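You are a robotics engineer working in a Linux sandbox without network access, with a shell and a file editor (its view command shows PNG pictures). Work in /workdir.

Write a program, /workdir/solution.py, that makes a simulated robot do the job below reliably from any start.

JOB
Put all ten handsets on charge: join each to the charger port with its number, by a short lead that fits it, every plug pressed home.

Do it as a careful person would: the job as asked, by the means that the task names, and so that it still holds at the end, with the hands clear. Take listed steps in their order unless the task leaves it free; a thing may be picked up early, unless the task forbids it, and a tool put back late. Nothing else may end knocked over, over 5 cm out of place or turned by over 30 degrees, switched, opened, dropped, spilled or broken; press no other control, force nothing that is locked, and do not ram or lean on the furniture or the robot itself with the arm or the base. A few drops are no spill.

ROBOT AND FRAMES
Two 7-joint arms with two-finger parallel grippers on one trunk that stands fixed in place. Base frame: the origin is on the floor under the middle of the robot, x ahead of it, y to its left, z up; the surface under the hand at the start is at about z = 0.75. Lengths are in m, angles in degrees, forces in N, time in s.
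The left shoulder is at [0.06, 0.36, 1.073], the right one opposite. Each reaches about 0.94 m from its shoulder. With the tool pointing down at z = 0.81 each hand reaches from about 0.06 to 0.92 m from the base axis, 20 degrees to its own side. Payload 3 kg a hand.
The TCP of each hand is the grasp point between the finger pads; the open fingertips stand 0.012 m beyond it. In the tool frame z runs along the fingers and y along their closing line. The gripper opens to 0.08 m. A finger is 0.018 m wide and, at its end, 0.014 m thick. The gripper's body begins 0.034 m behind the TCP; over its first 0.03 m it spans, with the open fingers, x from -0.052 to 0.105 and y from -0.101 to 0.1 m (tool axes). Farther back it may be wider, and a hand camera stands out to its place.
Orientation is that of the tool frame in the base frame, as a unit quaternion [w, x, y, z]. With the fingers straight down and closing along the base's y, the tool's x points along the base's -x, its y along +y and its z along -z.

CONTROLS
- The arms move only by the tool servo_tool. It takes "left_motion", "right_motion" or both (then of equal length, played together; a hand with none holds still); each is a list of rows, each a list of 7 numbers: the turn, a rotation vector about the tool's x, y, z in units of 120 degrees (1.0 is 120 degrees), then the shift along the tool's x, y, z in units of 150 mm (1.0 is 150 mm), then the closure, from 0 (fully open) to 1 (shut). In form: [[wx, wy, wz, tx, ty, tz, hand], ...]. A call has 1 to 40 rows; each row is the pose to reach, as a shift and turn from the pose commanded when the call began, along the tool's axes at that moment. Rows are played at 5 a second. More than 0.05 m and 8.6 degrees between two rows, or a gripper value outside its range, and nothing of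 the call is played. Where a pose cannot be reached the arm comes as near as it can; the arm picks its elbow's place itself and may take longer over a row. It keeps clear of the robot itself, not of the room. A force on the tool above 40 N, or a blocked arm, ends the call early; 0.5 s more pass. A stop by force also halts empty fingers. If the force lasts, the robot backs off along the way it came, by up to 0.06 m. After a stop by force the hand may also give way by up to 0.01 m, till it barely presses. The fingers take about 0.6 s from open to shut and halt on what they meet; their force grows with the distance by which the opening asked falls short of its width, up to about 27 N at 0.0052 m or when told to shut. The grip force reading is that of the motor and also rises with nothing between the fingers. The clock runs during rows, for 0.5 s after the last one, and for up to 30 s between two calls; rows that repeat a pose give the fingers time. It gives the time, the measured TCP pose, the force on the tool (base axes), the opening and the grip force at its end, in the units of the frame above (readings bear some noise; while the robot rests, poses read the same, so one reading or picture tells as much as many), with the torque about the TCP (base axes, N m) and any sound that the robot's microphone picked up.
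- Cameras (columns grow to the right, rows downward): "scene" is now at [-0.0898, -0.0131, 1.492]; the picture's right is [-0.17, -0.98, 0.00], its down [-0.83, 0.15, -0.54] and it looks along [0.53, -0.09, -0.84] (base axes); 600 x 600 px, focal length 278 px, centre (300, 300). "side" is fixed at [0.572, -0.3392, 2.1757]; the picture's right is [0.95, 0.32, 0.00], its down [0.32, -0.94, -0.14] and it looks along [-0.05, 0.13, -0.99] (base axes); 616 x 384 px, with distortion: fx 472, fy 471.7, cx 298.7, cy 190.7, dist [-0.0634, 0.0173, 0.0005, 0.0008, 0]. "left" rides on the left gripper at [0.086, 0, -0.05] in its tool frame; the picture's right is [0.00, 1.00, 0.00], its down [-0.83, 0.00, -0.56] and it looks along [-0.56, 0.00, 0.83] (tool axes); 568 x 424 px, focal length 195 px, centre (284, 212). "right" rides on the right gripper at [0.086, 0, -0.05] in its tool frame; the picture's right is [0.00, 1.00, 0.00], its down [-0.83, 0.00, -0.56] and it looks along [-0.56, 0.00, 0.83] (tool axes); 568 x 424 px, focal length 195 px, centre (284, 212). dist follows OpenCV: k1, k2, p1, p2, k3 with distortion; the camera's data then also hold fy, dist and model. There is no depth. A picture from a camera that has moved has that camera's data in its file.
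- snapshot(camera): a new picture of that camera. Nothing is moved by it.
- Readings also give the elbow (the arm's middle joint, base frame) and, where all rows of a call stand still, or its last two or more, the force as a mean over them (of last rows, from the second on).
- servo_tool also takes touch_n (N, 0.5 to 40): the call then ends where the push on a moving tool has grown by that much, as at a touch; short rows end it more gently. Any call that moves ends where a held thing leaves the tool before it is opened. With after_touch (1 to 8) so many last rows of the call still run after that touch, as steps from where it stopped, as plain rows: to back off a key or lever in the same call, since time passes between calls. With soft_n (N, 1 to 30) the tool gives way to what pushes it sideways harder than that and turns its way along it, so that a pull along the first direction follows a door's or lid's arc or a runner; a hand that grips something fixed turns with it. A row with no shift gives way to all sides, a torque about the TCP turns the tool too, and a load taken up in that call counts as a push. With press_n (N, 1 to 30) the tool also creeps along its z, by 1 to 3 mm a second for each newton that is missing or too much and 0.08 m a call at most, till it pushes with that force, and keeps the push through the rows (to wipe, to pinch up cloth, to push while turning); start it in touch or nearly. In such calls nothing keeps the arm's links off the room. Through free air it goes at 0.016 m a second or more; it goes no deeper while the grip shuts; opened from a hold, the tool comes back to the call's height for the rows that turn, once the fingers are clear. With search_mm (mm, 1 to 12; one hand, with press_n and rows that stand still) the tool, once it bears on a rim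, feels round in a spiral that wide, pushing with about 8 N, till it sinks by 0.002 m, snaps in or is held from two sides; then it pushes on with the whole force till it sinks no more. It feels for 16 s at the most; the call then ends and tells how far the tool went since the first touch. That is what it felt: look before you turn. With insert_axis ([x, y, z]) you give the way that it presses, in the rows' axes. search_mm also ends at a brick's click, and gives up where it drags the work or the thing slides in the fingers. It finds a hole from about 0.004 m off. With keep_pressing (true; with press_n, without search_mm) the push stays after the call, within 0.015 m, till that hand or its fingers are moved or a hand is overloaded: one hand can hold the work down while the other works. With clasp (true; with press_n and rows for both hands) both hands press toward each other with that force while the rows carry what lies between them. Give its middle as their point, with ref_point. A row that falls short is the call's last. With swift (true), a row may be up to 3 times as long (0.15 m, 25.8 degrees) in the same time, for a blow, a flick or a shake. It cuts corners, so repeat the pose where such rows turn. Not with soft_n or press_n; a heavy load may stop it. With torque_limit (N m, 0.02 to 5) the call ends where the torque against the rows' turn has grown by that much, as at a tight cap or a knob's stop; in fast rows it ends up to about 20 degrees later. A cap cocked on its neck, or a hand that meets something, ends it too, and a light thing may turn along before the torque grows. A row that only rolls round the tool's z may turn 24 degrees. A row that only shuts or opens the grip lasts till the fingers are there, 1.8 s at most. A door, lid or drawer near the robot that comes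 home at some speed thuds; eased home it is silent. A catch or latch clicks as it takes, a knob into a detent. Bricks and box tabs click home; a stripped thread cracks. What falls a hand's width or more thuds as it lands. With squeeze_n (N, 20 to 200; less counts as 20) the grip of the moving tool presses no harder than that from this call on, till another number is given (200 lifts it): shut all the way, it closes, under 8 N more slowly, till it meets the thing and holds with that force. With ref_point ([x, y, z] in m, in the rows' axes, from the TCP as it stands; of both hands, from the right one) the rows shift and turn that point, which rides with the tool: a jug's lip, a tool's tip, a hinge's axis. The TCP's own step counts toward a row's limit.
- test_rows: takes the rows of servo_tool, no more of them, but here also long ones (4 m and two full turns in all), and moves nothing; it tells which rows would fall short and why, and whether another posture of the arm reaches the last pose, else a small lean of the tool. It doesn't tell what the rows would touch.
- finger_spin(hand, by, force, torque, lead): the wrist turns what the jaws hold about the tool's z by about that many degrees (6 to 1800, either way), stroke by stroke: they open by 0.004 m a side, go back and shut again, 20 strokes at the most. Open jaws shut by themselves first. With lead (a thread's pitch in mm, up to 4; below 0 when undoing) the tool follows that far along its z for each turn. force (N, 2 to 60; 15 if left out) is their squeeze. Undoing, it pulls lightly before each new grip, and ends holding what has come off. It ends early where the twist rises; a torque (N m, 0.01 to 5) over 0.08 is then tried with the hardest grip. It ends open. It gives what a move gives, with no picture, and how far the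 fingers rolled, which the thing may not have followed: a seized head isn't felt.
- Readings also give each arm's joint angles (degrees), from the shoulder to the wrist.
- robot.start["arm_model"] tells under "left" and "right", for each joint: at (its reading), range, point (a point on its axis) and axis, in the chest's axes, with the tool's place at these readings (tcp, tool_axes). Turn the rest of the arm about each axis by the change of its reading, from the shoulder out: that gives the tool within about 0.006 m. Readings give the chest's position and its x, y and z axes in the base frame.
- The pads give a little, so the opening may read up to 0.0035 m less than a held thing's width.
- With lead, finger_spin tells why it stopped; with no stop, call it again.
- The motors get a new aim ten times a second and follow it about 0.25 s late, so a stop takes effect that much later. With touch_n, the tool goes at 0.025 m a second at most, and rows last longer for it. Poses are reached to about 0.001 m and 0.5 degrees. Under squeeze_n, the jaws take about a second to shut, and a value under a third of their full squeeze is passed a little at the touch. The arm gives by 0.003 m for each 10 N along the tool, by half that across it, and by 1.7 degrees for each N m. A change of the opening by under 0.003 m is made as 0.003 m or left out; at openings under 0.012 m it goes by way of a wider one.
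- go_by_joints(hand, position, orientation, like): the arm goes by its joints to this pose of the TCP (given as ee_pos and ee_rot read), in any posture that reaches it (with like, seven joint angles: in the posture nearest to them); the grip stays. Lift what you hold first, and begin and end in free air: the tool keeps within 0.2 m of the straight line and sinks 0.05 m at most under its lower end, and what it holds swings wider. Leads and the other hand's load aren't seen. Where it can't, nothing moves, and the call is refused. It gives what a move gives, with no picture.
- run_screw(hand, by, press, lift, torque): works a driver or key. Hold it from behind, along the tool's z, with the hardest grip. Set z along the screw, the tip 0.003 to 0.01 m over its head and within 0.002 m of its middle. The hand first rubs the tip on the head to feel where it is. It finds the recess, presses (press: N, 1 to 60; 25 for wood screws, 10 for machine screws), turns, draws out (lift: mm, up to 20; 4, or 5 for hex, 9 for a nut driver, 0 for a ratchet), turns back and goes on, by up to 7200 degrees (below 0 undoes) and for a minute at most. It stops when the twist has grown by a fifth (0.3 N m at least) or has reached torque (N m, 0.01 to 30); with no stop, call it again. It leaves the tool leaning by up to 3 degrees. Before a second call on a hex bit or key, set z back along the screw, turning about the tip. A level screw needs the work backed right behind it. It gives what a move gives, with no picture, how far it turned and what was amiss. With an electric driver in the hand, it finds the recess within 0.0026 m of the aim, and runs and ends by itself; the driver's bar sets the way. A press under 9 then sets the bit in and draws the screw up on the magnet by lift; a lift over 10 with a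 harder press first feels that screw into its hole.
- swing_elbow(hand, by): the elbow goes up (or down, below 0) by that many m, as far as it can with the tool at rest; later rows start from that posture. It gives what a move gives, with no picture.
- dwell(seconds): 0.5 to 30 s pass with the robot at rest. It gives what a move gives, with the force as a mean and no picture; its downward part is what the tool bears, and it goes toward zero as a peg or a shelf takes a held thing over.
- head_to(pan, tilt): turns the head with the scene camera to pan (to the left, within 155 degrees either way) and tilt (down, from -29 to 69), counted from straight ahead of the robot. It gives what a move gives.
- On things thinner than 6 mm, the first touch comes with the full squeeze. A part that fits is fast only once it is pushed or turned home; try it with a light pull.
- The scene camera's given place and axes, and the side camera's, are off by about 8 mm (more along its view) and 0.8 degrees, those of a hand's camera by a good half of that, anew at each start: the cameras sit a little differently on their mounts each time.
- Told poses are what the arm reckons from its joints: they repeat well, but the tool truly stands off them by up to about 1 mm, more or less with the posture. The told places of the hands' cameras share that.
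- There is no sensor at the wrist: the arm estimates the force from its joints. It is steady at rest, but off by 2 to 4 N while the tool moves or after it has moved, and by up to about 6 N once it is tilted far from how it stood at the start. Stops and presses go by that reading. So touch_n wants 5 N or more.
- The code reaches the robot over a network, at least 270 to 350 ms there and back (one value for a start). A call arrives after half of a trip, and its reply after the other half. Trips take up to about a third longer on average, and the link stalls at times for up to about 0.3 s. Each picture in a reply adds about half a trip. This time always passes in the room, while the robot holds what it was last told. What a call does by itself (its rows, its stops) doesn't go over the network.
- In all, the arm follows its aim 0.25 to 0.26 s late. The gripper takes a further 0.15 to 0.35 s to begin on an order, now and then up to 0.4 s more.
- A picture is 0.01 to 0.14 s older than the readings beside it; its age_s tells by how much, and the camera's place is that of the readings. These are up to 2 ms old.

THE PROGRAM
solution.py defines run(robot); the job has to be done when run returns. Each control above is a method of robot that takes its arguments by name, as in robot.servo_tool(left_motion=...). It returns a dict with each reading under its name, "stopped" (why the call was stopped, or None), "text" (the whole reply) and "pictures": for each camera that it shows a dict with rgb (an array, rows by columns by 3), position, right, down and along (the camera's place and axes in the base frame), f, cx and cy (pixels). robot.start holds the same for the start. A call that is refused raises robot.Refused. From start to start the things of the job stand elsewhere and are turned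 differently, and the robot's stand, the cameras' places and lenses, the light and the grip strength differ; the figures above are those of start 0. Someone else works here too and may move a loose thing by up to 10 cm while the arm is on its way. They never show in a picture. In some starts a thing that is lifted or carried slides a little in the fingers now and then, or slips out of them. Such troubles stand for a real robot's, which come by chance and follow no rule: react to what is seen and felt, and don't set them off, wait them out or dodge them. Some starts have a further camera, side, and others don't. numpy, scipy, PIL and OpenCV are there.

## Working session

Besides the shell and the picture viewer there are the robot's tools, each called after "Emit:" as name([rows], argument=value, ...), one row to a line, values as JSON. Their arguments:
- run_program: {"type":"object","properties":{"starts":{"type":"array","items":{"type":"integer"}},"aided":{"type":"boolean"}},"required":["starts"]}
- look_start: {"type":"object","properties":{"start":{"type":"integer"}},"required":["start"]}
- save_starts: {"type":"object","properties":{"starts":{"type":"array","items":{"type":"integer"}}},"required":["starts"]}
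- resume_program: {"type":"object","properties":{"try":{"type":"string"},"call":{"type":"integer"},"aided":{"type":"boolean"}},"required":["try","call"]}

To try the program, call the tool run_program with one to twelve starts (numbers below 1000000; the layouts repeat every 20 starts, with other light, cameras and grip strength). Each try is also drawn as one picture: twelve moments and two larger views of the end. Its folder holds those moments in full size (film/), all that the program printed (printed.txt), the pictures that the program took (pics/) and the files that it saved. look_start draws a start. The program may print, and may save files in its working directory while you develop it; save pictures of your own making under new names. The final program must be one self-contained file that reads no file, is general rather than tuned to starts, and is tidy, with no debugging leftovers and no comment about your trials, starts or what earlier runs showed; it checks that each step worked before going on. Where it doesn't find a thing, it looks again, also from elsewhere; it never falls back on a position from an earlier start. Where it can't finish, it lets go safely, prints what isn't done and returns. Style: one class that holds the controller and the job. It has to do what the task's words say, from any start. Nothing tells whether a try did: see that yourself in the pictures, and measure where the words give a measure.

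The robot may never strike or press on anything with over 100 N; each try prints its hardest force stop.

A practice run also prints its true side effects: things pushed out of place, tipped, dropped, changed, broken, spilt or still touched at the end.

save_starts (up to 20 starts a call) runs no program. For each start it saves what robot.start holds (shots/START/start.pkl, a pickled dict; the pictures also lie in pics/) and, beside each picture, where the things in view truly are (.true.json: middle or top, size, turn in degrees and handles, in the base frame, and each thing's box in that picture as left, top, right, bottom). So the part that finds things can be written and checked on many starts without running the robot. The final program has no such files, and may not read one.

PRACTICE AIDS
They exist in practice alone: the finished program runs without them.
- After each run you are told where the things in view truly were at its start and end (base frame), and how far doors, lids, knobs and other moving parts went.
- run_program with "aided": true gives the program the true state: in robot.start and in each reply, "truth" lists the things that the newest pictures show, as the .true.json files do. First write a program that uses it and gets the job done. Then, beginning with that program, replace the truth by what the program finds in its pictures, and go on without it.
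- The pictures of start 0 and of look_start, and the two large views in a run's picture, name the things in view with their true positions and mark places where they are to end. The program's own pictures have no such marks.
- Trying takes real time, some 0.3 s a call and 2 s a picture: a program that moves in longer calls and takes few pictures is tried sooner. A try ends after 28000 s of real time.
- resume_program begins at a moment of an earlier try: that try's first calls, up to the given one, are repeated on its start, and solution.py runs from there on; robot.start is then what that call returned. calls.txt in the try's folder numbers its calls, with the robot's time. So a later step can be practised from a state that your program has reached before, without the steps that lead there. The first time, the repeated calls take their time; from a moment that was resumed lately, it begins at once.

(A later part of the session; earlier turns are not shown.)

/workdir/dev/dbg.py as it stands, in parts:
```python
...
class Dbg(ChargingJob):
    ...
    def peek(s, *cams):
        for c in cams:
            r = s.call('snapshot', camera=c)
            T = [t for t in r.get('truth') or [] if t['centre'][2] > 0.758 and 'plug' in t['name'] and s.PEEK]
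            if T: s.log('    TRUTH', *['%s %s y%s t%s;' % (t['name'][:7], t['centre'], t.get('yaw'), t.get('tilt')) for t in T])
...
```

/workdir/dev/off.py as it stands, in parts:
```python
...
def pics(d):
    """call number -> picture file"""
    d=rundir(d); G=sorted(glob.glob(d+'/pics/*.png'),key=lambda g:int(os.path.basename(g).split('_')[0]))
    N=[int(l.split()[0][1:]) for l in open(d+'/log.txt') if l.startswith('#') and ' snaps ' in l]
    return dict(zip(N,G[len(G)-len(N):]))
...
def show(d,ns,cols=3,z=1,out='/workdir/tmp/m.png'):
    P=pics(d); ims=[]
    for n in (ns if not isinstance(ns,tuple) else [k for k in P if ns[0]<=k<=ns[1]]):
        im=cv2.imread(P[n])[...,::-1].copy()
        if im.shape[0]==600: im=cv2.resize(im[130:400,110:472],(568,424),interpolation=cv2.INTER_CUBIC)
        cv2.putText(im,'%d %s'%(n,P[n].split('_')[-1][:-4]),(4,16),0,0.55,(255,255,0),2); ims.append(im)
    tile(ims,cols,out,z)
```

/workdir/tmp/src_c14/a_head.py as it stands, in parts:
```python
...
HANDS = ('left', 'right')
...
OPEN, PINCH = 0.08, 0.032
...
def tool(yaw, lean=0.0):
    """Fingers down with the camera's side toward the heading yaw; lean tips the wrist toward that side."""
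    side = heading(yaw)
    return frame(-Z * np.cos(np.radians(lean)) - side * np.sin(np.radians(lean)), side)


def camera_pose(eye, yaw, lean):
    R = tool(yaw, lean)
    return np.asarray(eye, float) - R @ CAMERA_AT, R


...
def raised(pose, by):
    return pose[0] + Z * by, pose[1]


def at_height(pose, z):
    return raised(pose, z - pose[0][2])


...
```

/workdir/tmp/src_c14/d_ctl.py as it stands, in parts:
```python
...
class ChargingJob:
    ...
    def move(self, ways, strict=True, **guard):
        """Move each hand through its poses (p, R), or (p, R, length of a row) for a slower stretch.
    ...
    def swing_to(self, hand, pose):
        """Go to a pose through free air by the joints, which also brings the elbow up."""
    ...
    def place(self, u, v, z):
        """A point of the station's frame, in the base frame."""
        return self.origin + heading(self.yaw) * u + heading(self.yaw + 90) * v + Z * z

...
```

```bash
cd /workdir; for x in 029_start4:774 031_start45:667 031_start47:651 038_start75:575; do d=${x%:*}; n=${x#*:}; echo == $x; grep -B12 -A1 "^#$n " runs/$d/log.txt | grep "press_home\|^#$n \|^#$((n-1)) \|seat_wide" | cut -c1-170; done; dev/lg.sh 038_start75 120 | sed -n '/slot 4/,$p' | cut -c1-170;  sed -n '/^#575 /,/^#600 /p' runs/038_start75/log.txt | grep -v "^#" | cut -c1-150
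```

```text
== 029_start4:774
>> seat_wide [left <slot 3>]
>>> press_home [left [ 0.4321 -0.0587  0.779 ] 180]
#773 t=1808.8 r=2147 servo left_=1 | p=[0.4266, -0.0582, 0.8019] w=0.0264 F=[0.2, 1.0, 0.6] q=[7, 36, 42, 125, -81, 37, 111] 
#774 t=1811.4 r=2153 servo left_=9 | p=[0.3775, -0.0584, 0.9326] w=0.0264 F=[1.7, 1.4, -0.2] q=[-8, 12, 63, 136, -50, 36, 94]  heard: pop
== 031_start45:667
>> seat_wide [left <slot 3>]
>>> press_home [left [ 0.4319 -0.058   0.779 ] 180]
#666 t=1486.1 r=1996 servo left_=1 | p=[0.427, -0.058, 0.8035] w=0.0259 F=[0.3, -1.1, 0.1] q=[7, 36, 42, 126, -79, 36, 111] 
#667 t=1488.9 r=2003 servo left_=9 | p=[0.3791, -0.0581, 0.9342] w=0.0259 F=[-0.3, -0.1, 0.7] q=[-8, 11, 62, 136, -49, 36, 93]  heard: pop
== 031_start47:651
>> seat_wide [left <slot 3>]
>>> press_home [left [ 0.4318 -0.058   0.779 ] 180]
#650 t=1499.4 r=1957 servo left_=1 | p=[0.4262, -0.0572, 0.7995] w=0.0261 F=[0.2, 2.6, 0.6] q=[6, 37, 42, 125, -80, 37, 111] 
#651 t=1502.1 r=1962 servo left_=9 | p=[0.379, -0.0568, 0.9307] w=0.0261 F=[-1.6, 1.7, 1.4] q=[-9, 12, 63, 136, -50, 36, 94]  heard: pop
== 038_start75:575
>> seat_wide [left <slot 4>]
>>> press_home [left [ 0.4316 -0.096   0.779 ] 180]
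#574 t=1284.3 r=1122 servo left_=1 | p=[0.4279, -0.0961, 0.8014] w=0.0265 F=[-1.1, 0.6, 0.2] q=[35, 32, 16, 121, -62, 27, 104] 
#575 t=1287.0 r=1126 servo left_=9 | p=[0.3788, -0.0966, 0.9317] w=0.0265 F=[2.1, 1.4, -0.8] q=[32, 11, 26, 131, -41, 35, 90]  heard: pop
542 wide [<slot 4>]
550 pick [right <w wide 0.89 (0.449,0.156) 255 c28> w154 w076 [801.3+]
   #575  p=[0.3788, -0.0966, 0.9317] w=0.0265 F=[2.1, 1.4, -0.8]  heard: pop
593 pick [left <w white 0.90 (0.338,0.061) 88 c44> w111 w062 [926.1+]
618 wide [<slot 3>]
621 fetch [<w wide 0.92 (0.487,-0.403) 87 c56> right]
636 pick [right <w wide 0.89 (0.299,-0.032) 234 c21> w154 w076 [804.3+]
662 pick [left <w white 0.89 (0.300,0.091) 97 c43> w111 w062 [928.9 -4,2,-2] [R924.1+]
691 wide [<slot 1>]
710 fetch [<w white 0.83 (0.266,0.145) 252 c8> right]
731 pick [right <w wide 0.89 (0.311,0.016) 287 c37> w154 w073 [803.3+]
757 lay_out [<slot 1> <w white 0.87 (0.342,0.168) 86 c43>]
774 pick [left <w white 0.85 (0.294,0.074) 114 c33> w119 w062 [926.8+]
> inspect []
> plug_in_small [<slot 4>]
>> find_free_end [<slot 4>]
<< find_free_end <w white 0.90 (0.3389,0.0610) 88 c44> [None None]
>> pick [left <w white 0.90 (0.3389,0.0610) 88 c44> 0.900]
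>>> look_closely [left <w white 0.90 (0.3389,0.0610) 88 c44> <>]
<<< look_closely <w white 0.91 (0.3381,0.0594) 88 c7> [None None]
```

```bash
cd /workdir; grep VERDICT runs/038_start75/log.txt | cut -c1-200; python3 - <<'P'
exec(open('/workdir/dev/off.py').read())
P=pics('038_start75'); K=[k for k in P if 530<k<620]; print(K, list(P)[-3:])
show('038_start75',[537,542,571,582,587,593,613,618,list(P)[-2]],3,0.9)
P
```

```text
< VERDICT 9w:790/0 9r:883/0
< VERDICT 9w:790/0 9r:884/2
< VERDICT 9w:790/0 9r:884/2
< VERDICT 8w:790/1 8n:914/1 9w:790/0 9r:884/2
< VERDICT 5w:790/1 5r:883/0 8w:790/1 8n:914/0 9w:790/0 9r:884/2
< VERDICT 5w:790/1 5r:884/2 8w:790/1 8n:914/0 9w:790/0 9r:884/2
< VERDICT 5w:790/1 5r:884/2 8w:790/1 8n:914/0 9w:790/0 9r:884/2
< VERDICT 4w:790/0 4n:914/0 5w:790/1 5r:884/2 8w:790/1 8n:914/0 9w:790/0 9r:884/2
< VERDICT 4w:790/4 4n:914/0 5w:790/1 5r:884/2 8w:790/1 8n:914/0 9w:790/0 9r:884/2
< VERDICT 1w:790/0 1n:915/1 4w:790/4 4n:914/0 5w:790/1 5r:884/2 8w:790/1 8n:914/0 9w:790/0 9r:884/2
< VERDICT 1w:790/0 1n:915/1 4w:790/4 4n:914/0 5w:790/1 5r:884/2 8w:790/1 8n:914/0 9w:790/0 9r:884/2
[537, 542, 545, 550, 555, 571, 579, 581, 583, 586, 588, 590, 593, 597, 613, 618] [794, 800, 802]Traceback (most recent call last):
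  File "<stdin>", line 3, in <module>
  File "<string>", line 43, in show
KeyError: 582
```

```bash
cd /workdir; python3 - <<'P'
exec(open('/workdir/dev/off.py').read())
show('038_start75',[537,542,571,583,586,593,613,618,800],3,0.9)
P
```

```text
(no output)
```

View /workdir/tmp/m.png

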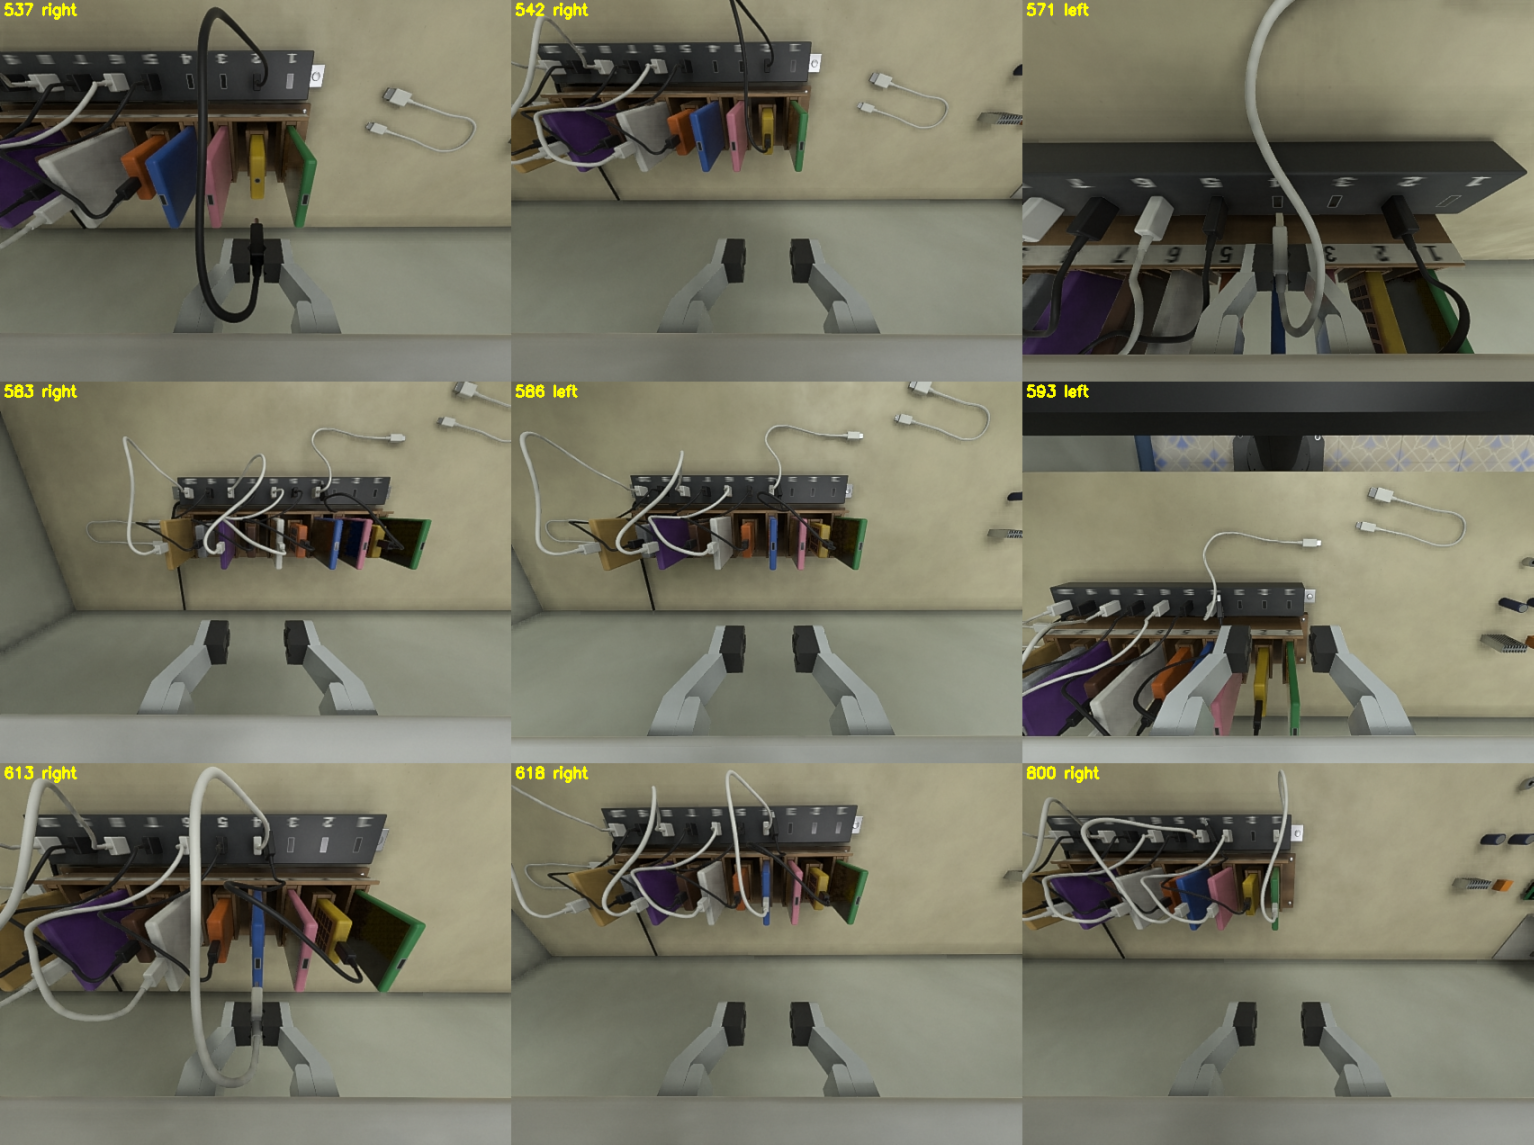

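```bash
cd /workdir; grep -n "VERDICT" -B4 runs/038_start75/log.txt | head -8 | cut -c1-160; ls runs/038_start75/s01*; cat > dev/k9.py <<'P'

STATE = None
def run(robot):
    j = Dbg(robot)
    import base64, zlib
    vars(j).update(pickle.loads(zlib.decompress(base64.b64decode(STATE))))
    slot = j.slots[8]; slot.ends_in = 2; j.held = {h: None for h in HANDS}
    j.opening['left'] = OPEN; j.opening['right'] = 0.026
    try:
        B = camera_pose(j.place(-0.02, slot.v + 0.27, 0.99), 90, 35)
        j.swing_to('left', raised(B, 0.1)); j.move({'left': [B]}, strict=False); j.peek('left', 'right')
        j.opening['right'] = 0.0
        end = j.place(-0.025, slot.v + 0.055, 0.805), tool(j.yaw + 180)
        j.move({'right': [at_height(end, 1.03)]})
        for z in (0.9, 0.85, 0.805):
            j.move({'right': [(*at_height(end, z), 0.012)]}); j.peek('left'); print(j.state['right_force'])
        j.move({'right': [(*at_height(end, 1.03), 0.02)]}); j.peek('left', 'right')
        print(dict(j.heard))
    except Exception:
        traceback.print_exc(limit=-2)
P
```

```text
153-#111 t=245.9 r=205 servo right=10 press=20 searc=5 | p=[0.5081, -0.2856, 0.8955] w=0.0076 F=[-0.6, 0.4, 3.1] q=[-14, 2, 23, 146, -2, 32, 11] STOP  10 (right
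154-#112 t=247.4 r=207 servo right=1 | p=[0.508, -0.2857, 0.8955] w=0.0265 F=[0.0, 0.5, 1.4] q=[-14, 2, 23, 146, -2, 32, 11] 
155-#113 t=250.3 r=209 servo right=10 | p=[0.5244, -0.2859, 1.0347] w=0.0265 F=[0.5, -0.7, -0.4] q=[-13, -12, 22, 136, 5, 55, 5] 
156-#114 t=250.3 r=209 snaps camer=right 
157:< VERDICT 9w:790/0 9r:883/0
--
235-#167 t=370.4 r=315 servo right=10 press=20 searc=5 | p=[0.5081, -0.3233, 0.9261] w=0.0062 F=[1.0, 0.0, 1.5] q=[-14, -3, 18, 146, 1, 36, 4] STOP  10 (right h
236-#168 t=371.8 r=317 servo right=1 | p=[0.5084, -0.3237, 0.9252] w=0.0259 F=[0.6, -0.3, 0.6] q=[-14, -3, 18, 146, 1, 36, 4] 
runs/038_start75/s0108.pkl
runs/038_start75/s0114.pkl
runs/038_start75/s0134.pkl
runs/038_start75/s0137.pkl
runs/038_start75/s0142.pkl
runs/038_start75/s0164.pkl
runs/038_start75/s0170.pkl
```

```bash
cd /workdir; wc -l src/*.py; cat dev/k9.py; cat dev/j6.py; cat dev/mk.sh; cat dev/dbg.py
```

```text
  230 src/a_head.py
  291 src/b_vision.py
   71 src/c_kin.py
  254 src/d_ctl.py
  715 src/e_job.py
    4 src/z_run.py
 1565 total

STATE = None
def run(robot):
    j = Dbg(robot)
    import base64, zlib
    vars(j).update(pickle.loads(zlib.decompress(base64.b64decode(STATE))))
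    slot = j.slots[8]; slot.ends_in = 2; j.held = {h: None for h in HANDS}
    j.opening['left'] = OPEN; j.opening['right'] = 0.026
    try:
        B = camera_pose(j.place(-0.02, slot.v + 0.27, 0.99), 90, 35)
        j.swing_to('left', raised(B, 0.1)); j.move({'left': [B]}, strict=False); j.peek('left', 'right')
        j.opening['right'] = 0.0
        end = j.place(-0.025, slot.v + 0.055, 0.805), tool(j.yaw + 180)
        j.move({'right': [at_height(end, 1.03)]})
        for z in (0.9, 0.85, 0.805):
            j.move({'right': [(*at_height(end, z), 0.012)]}); j.peek('left'); print(j.state['right_force'])
        j.move({'right': [(*at_height(end, 1.03), 0.02)]}); j.peek('left', 'right')
        print(dict(j.heard))
    except Exception:
        traceback.print_exc(limit=-2)

STATE = None
def verdict(j):
    """truth of standing plugs seen in the newest pictures"""
    T = [t for t in j.truth if 'plug' in t['name'] and t['centre'][2] > 0.775]
    out = []
    for t in sorted(T, key=lambda t: (-round(j.local(np.array(t['centre']))[1] / PITCH - .5), t['centre'][2])):
        u, v, z = j.local(np.array(t['centre']))
        out.append('%d%s:%d/%s' % (round(5.5 - v / PITCH), t['name'][0], round(z * 1000), t.get('tilt')))
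    return ' '.join(out)
import builtins
def quiet(*a, **k):
    if not (a and str(a[0]).startswith('handset')): builtins.print(*a, **k)
def run(robot):
    j = Dbg(robot)
    globals()['print'] = quiet
    try:
        if STATE:
            import base64, zlib
            vars(j).update(pickle.loads(zlib.decompress(base64.b64decode(STATE))))
        else:
            j.survey()
            j.log(j.origin, j.yaw, j.mount, [(s.colour, j.local(s.socket)) for s in j.slots])
        fails = 0
        for slot in j.order():
            if slot.ends_in == 2: continue
            j.limit = j.state['t'] + 750
            j.connect(slot)
            j.peek('right'); j.log('< VERDICT', verdict(j))
            fails += slot.ends_in < 2
            if fails > 1 or j.state["t"] > 2700: break
        for hand in HANDS: j.park(hand)
        j.peek('scene'); j.log('< VERDICT', verdict(j))
        j.log('END')
        print([s.ends_in for s in j.slots], round(j.state['t']), dict(j.heard), j.doubts)
    except Exception:
        j.limit = 1e9
        traceback.print_exc(limit=-2)
        j.peek('left', 'right', 'scene')
#!/bin/bash
# usage: dev/mk.sh dev/experiment.py [runs/X/sNNNN.pkl]  -> solution.py
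cd /workdir; cat src/[a-y]_*.py dev/dbg.py $1 > solution.py
if [ -n "$2" ]; then python3 - "$2" <<'P'
import sys,base64,zlib
s=open('solution.py').read()
open('solution.py','w').write(s.replace('STATE = None','STATE = %r'%base64.b64encode(zlib.compress(open(sys.argv[1],'rb').read())).decode()))
P
fi
python3 -m py_compile solution.py


import pickle, time, functools, traceback
def brief(a):
    if isinstance(a, Thing):
        if hasattr(a, 'score'): return '<%s %s%s %.2f (%.4f,%.4f) %d c%d>' % (a.colour[0], a.kind, ' edge' * a.on_edge, a.score, *a.face[:2], a.yaw, len(a.cable))
        if hasattr(a, 'number'): return '<slot %d>' % a.number
        if hasattr(a, 'along'): return '<held %s face %s w %.4f>' % (a.kind, np.round(a.face, 4), a.width)
        return '<>'
    if isinstance(a, (list, tuple)): return '[' + ' '.join(map(brief, a)) + ']'
    if isinstance(a, np.ndarray):
        if a.shape == (3, 3): return 'R(yaw %d z %s)' % (np.degrees(np.arctan2(a[1, 0], a[0, 0])), np.round(a[:, 2], 2))
        return str(np.round(a, 4))
    if isinstance(a, float): return '%.3f' % a
    return '' if callable(a) else str(a)
class Dbg(ChargingJob):
    TRACED = 'survey scan look_closely pick fetch take_lead choose_plug hand_over press_home plug_in_wide find_free_end plug_in_small recover lay_anew lay_out seat_wide set_down inspect'.split()
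    def __init__(s, robot):
        s.logf = open('log.txt', 'w'); s.n = 0; s.t0 = time.time(); s.stack = []; s.truth = []
        super().__init__(robot)
        for name in s.TRACED:
            if hasattr(s, name): setattr(s, name, s.traced(name, getattr(s, name)))
    def traced(s, name, f):
        def g(*a, **k):
            if name in ('plug_in_wide', 'plug_in_small', 'seat_wide', 'press_home'): s.save()
            s.log('>' * (len(s.stack) + 1), name, brief(a)); s.stack.append(name)
            try: r = f(*a, **k)
            except Setback as e:
                if not hasattr(e, 'seen'): e.seen = 1; s.log('!!! SETBACK in', name, e)
                raise
            finally: s.stack.pop()
            if r is not None and r is not True and name != "inspect" or name in ('pick', 'hand_over'): s.log('<' * (len(s.stack) + 1), name, brief(r), brief(list(s.held.values())))
            return r
        return g
    def save(s):
        light = lambda p: Thing(**{**vars(p), 'plan': None})
        d = {k: getattr(s, k) for k in ('opening', 'held', 'mount', 'origin', 'yaw', 'slots')}
        d['loose'] = {z: [light(p) for p in P] for z, P in s.loose.items()}; d['arms'] = s.arms
        pickle.dump(d, open('s%04d.pkl' % s.n, 'wb'))
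    def log(s, *a):
        with np.printoptions(precision=4, suppress=True, linewidth=200):
            print(*a, file=s.logf, flush=True)
    limit = 1e9
    def call(s, control, **kw):
        if s.state['t'] > s.limit: raise RuntimeError('too long')
        r = super().call(control, **kw); s.n += 1
        hs = [h for h in HANDS if h + '_motion' in kw or kw.get('hand') == h]
        txt = r.get('text', '')
        extra = [l.replace('tool went since the first touch','') for l in txt.split('\n') if 'heard' in l or 'first touch' in l or 'search' in l or 'short' in l[:60] or 'reach' in l[:80]]
        s.log('#%d t=%.1f r=%d %s' % (s.n, s.state['t'], time.time() - s.t0, control[:5]),
              *['%s=%s' % (k[:5], len(v) if 'motion' in k else v) for k, v in kw.items() if k not in ('position', 'orientation', 'like', 'insert_axis')],
              *['| p=%s w=%.4f F=%s q=%s' % (s.state[h + '_ee_pos'], s.width(h), s.state[h + '_force'], np.round(s.state[h + '_joint angles']).astype(int).tolist()) for h in hs],
              'STOP ' + r['stopped'].replace('stopped in row','').replace('; the commanded pose is now the measured one','').replace('it sank and bears again, or is held from two sides','sank') if r.get('stopped') else '', *extra)
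        if r.get('truth'): s.truth = r['truth']
        return r
    PEEK = False
    def move(s, ways, **k):
        super().move(ways, **k)
        if s.PEEK and any(0.001 < s.width(h) < 0.02 for h in HANDS) and not all(len(w) == 1 and np.allclose(w[0][0], s.pose(h)[0], atol=0.002) and s.opening[h] == 0 and not s.held[h] for h, w in ways.items()) and s.stack[-1] in s.PEEK:
            s.peek('scene', *[h for h in HANDS if s.pose(h)[0][2] < 1.2])
    def press_home(s, hand, hole, yaw):
        s.peek(hand); return super().press_home(hand, hole, yaw)
    def peek(s, *cams):
        for c in cams:
            r = s.call('snapshot', camera=c)
            T = [t for t in r.get('truth') or [] if t['centre'][2] > 0.758 and 'plug' in t['name'] and s.PEEK]
            if T: s.log('    TRUTH', *['%s %s y%s t%s;' % (t['name'][:7], t['centre'], t.get('yaw'), t.get('tilt')) for t in T])
    def look(s, hand):
        v = super().look(hand)
        pickle.dump(dict(vars(v), rgb=None, clear=int(v.clear[:, 100].sum()), tag=s.stack[-1] if s.stack else '', mount=s.mount[hand], origin=s.origin, yaw=s.yaw, truth=s.truth), open('v%04d.pkl' % s.n, 'wb'))
        return v
```

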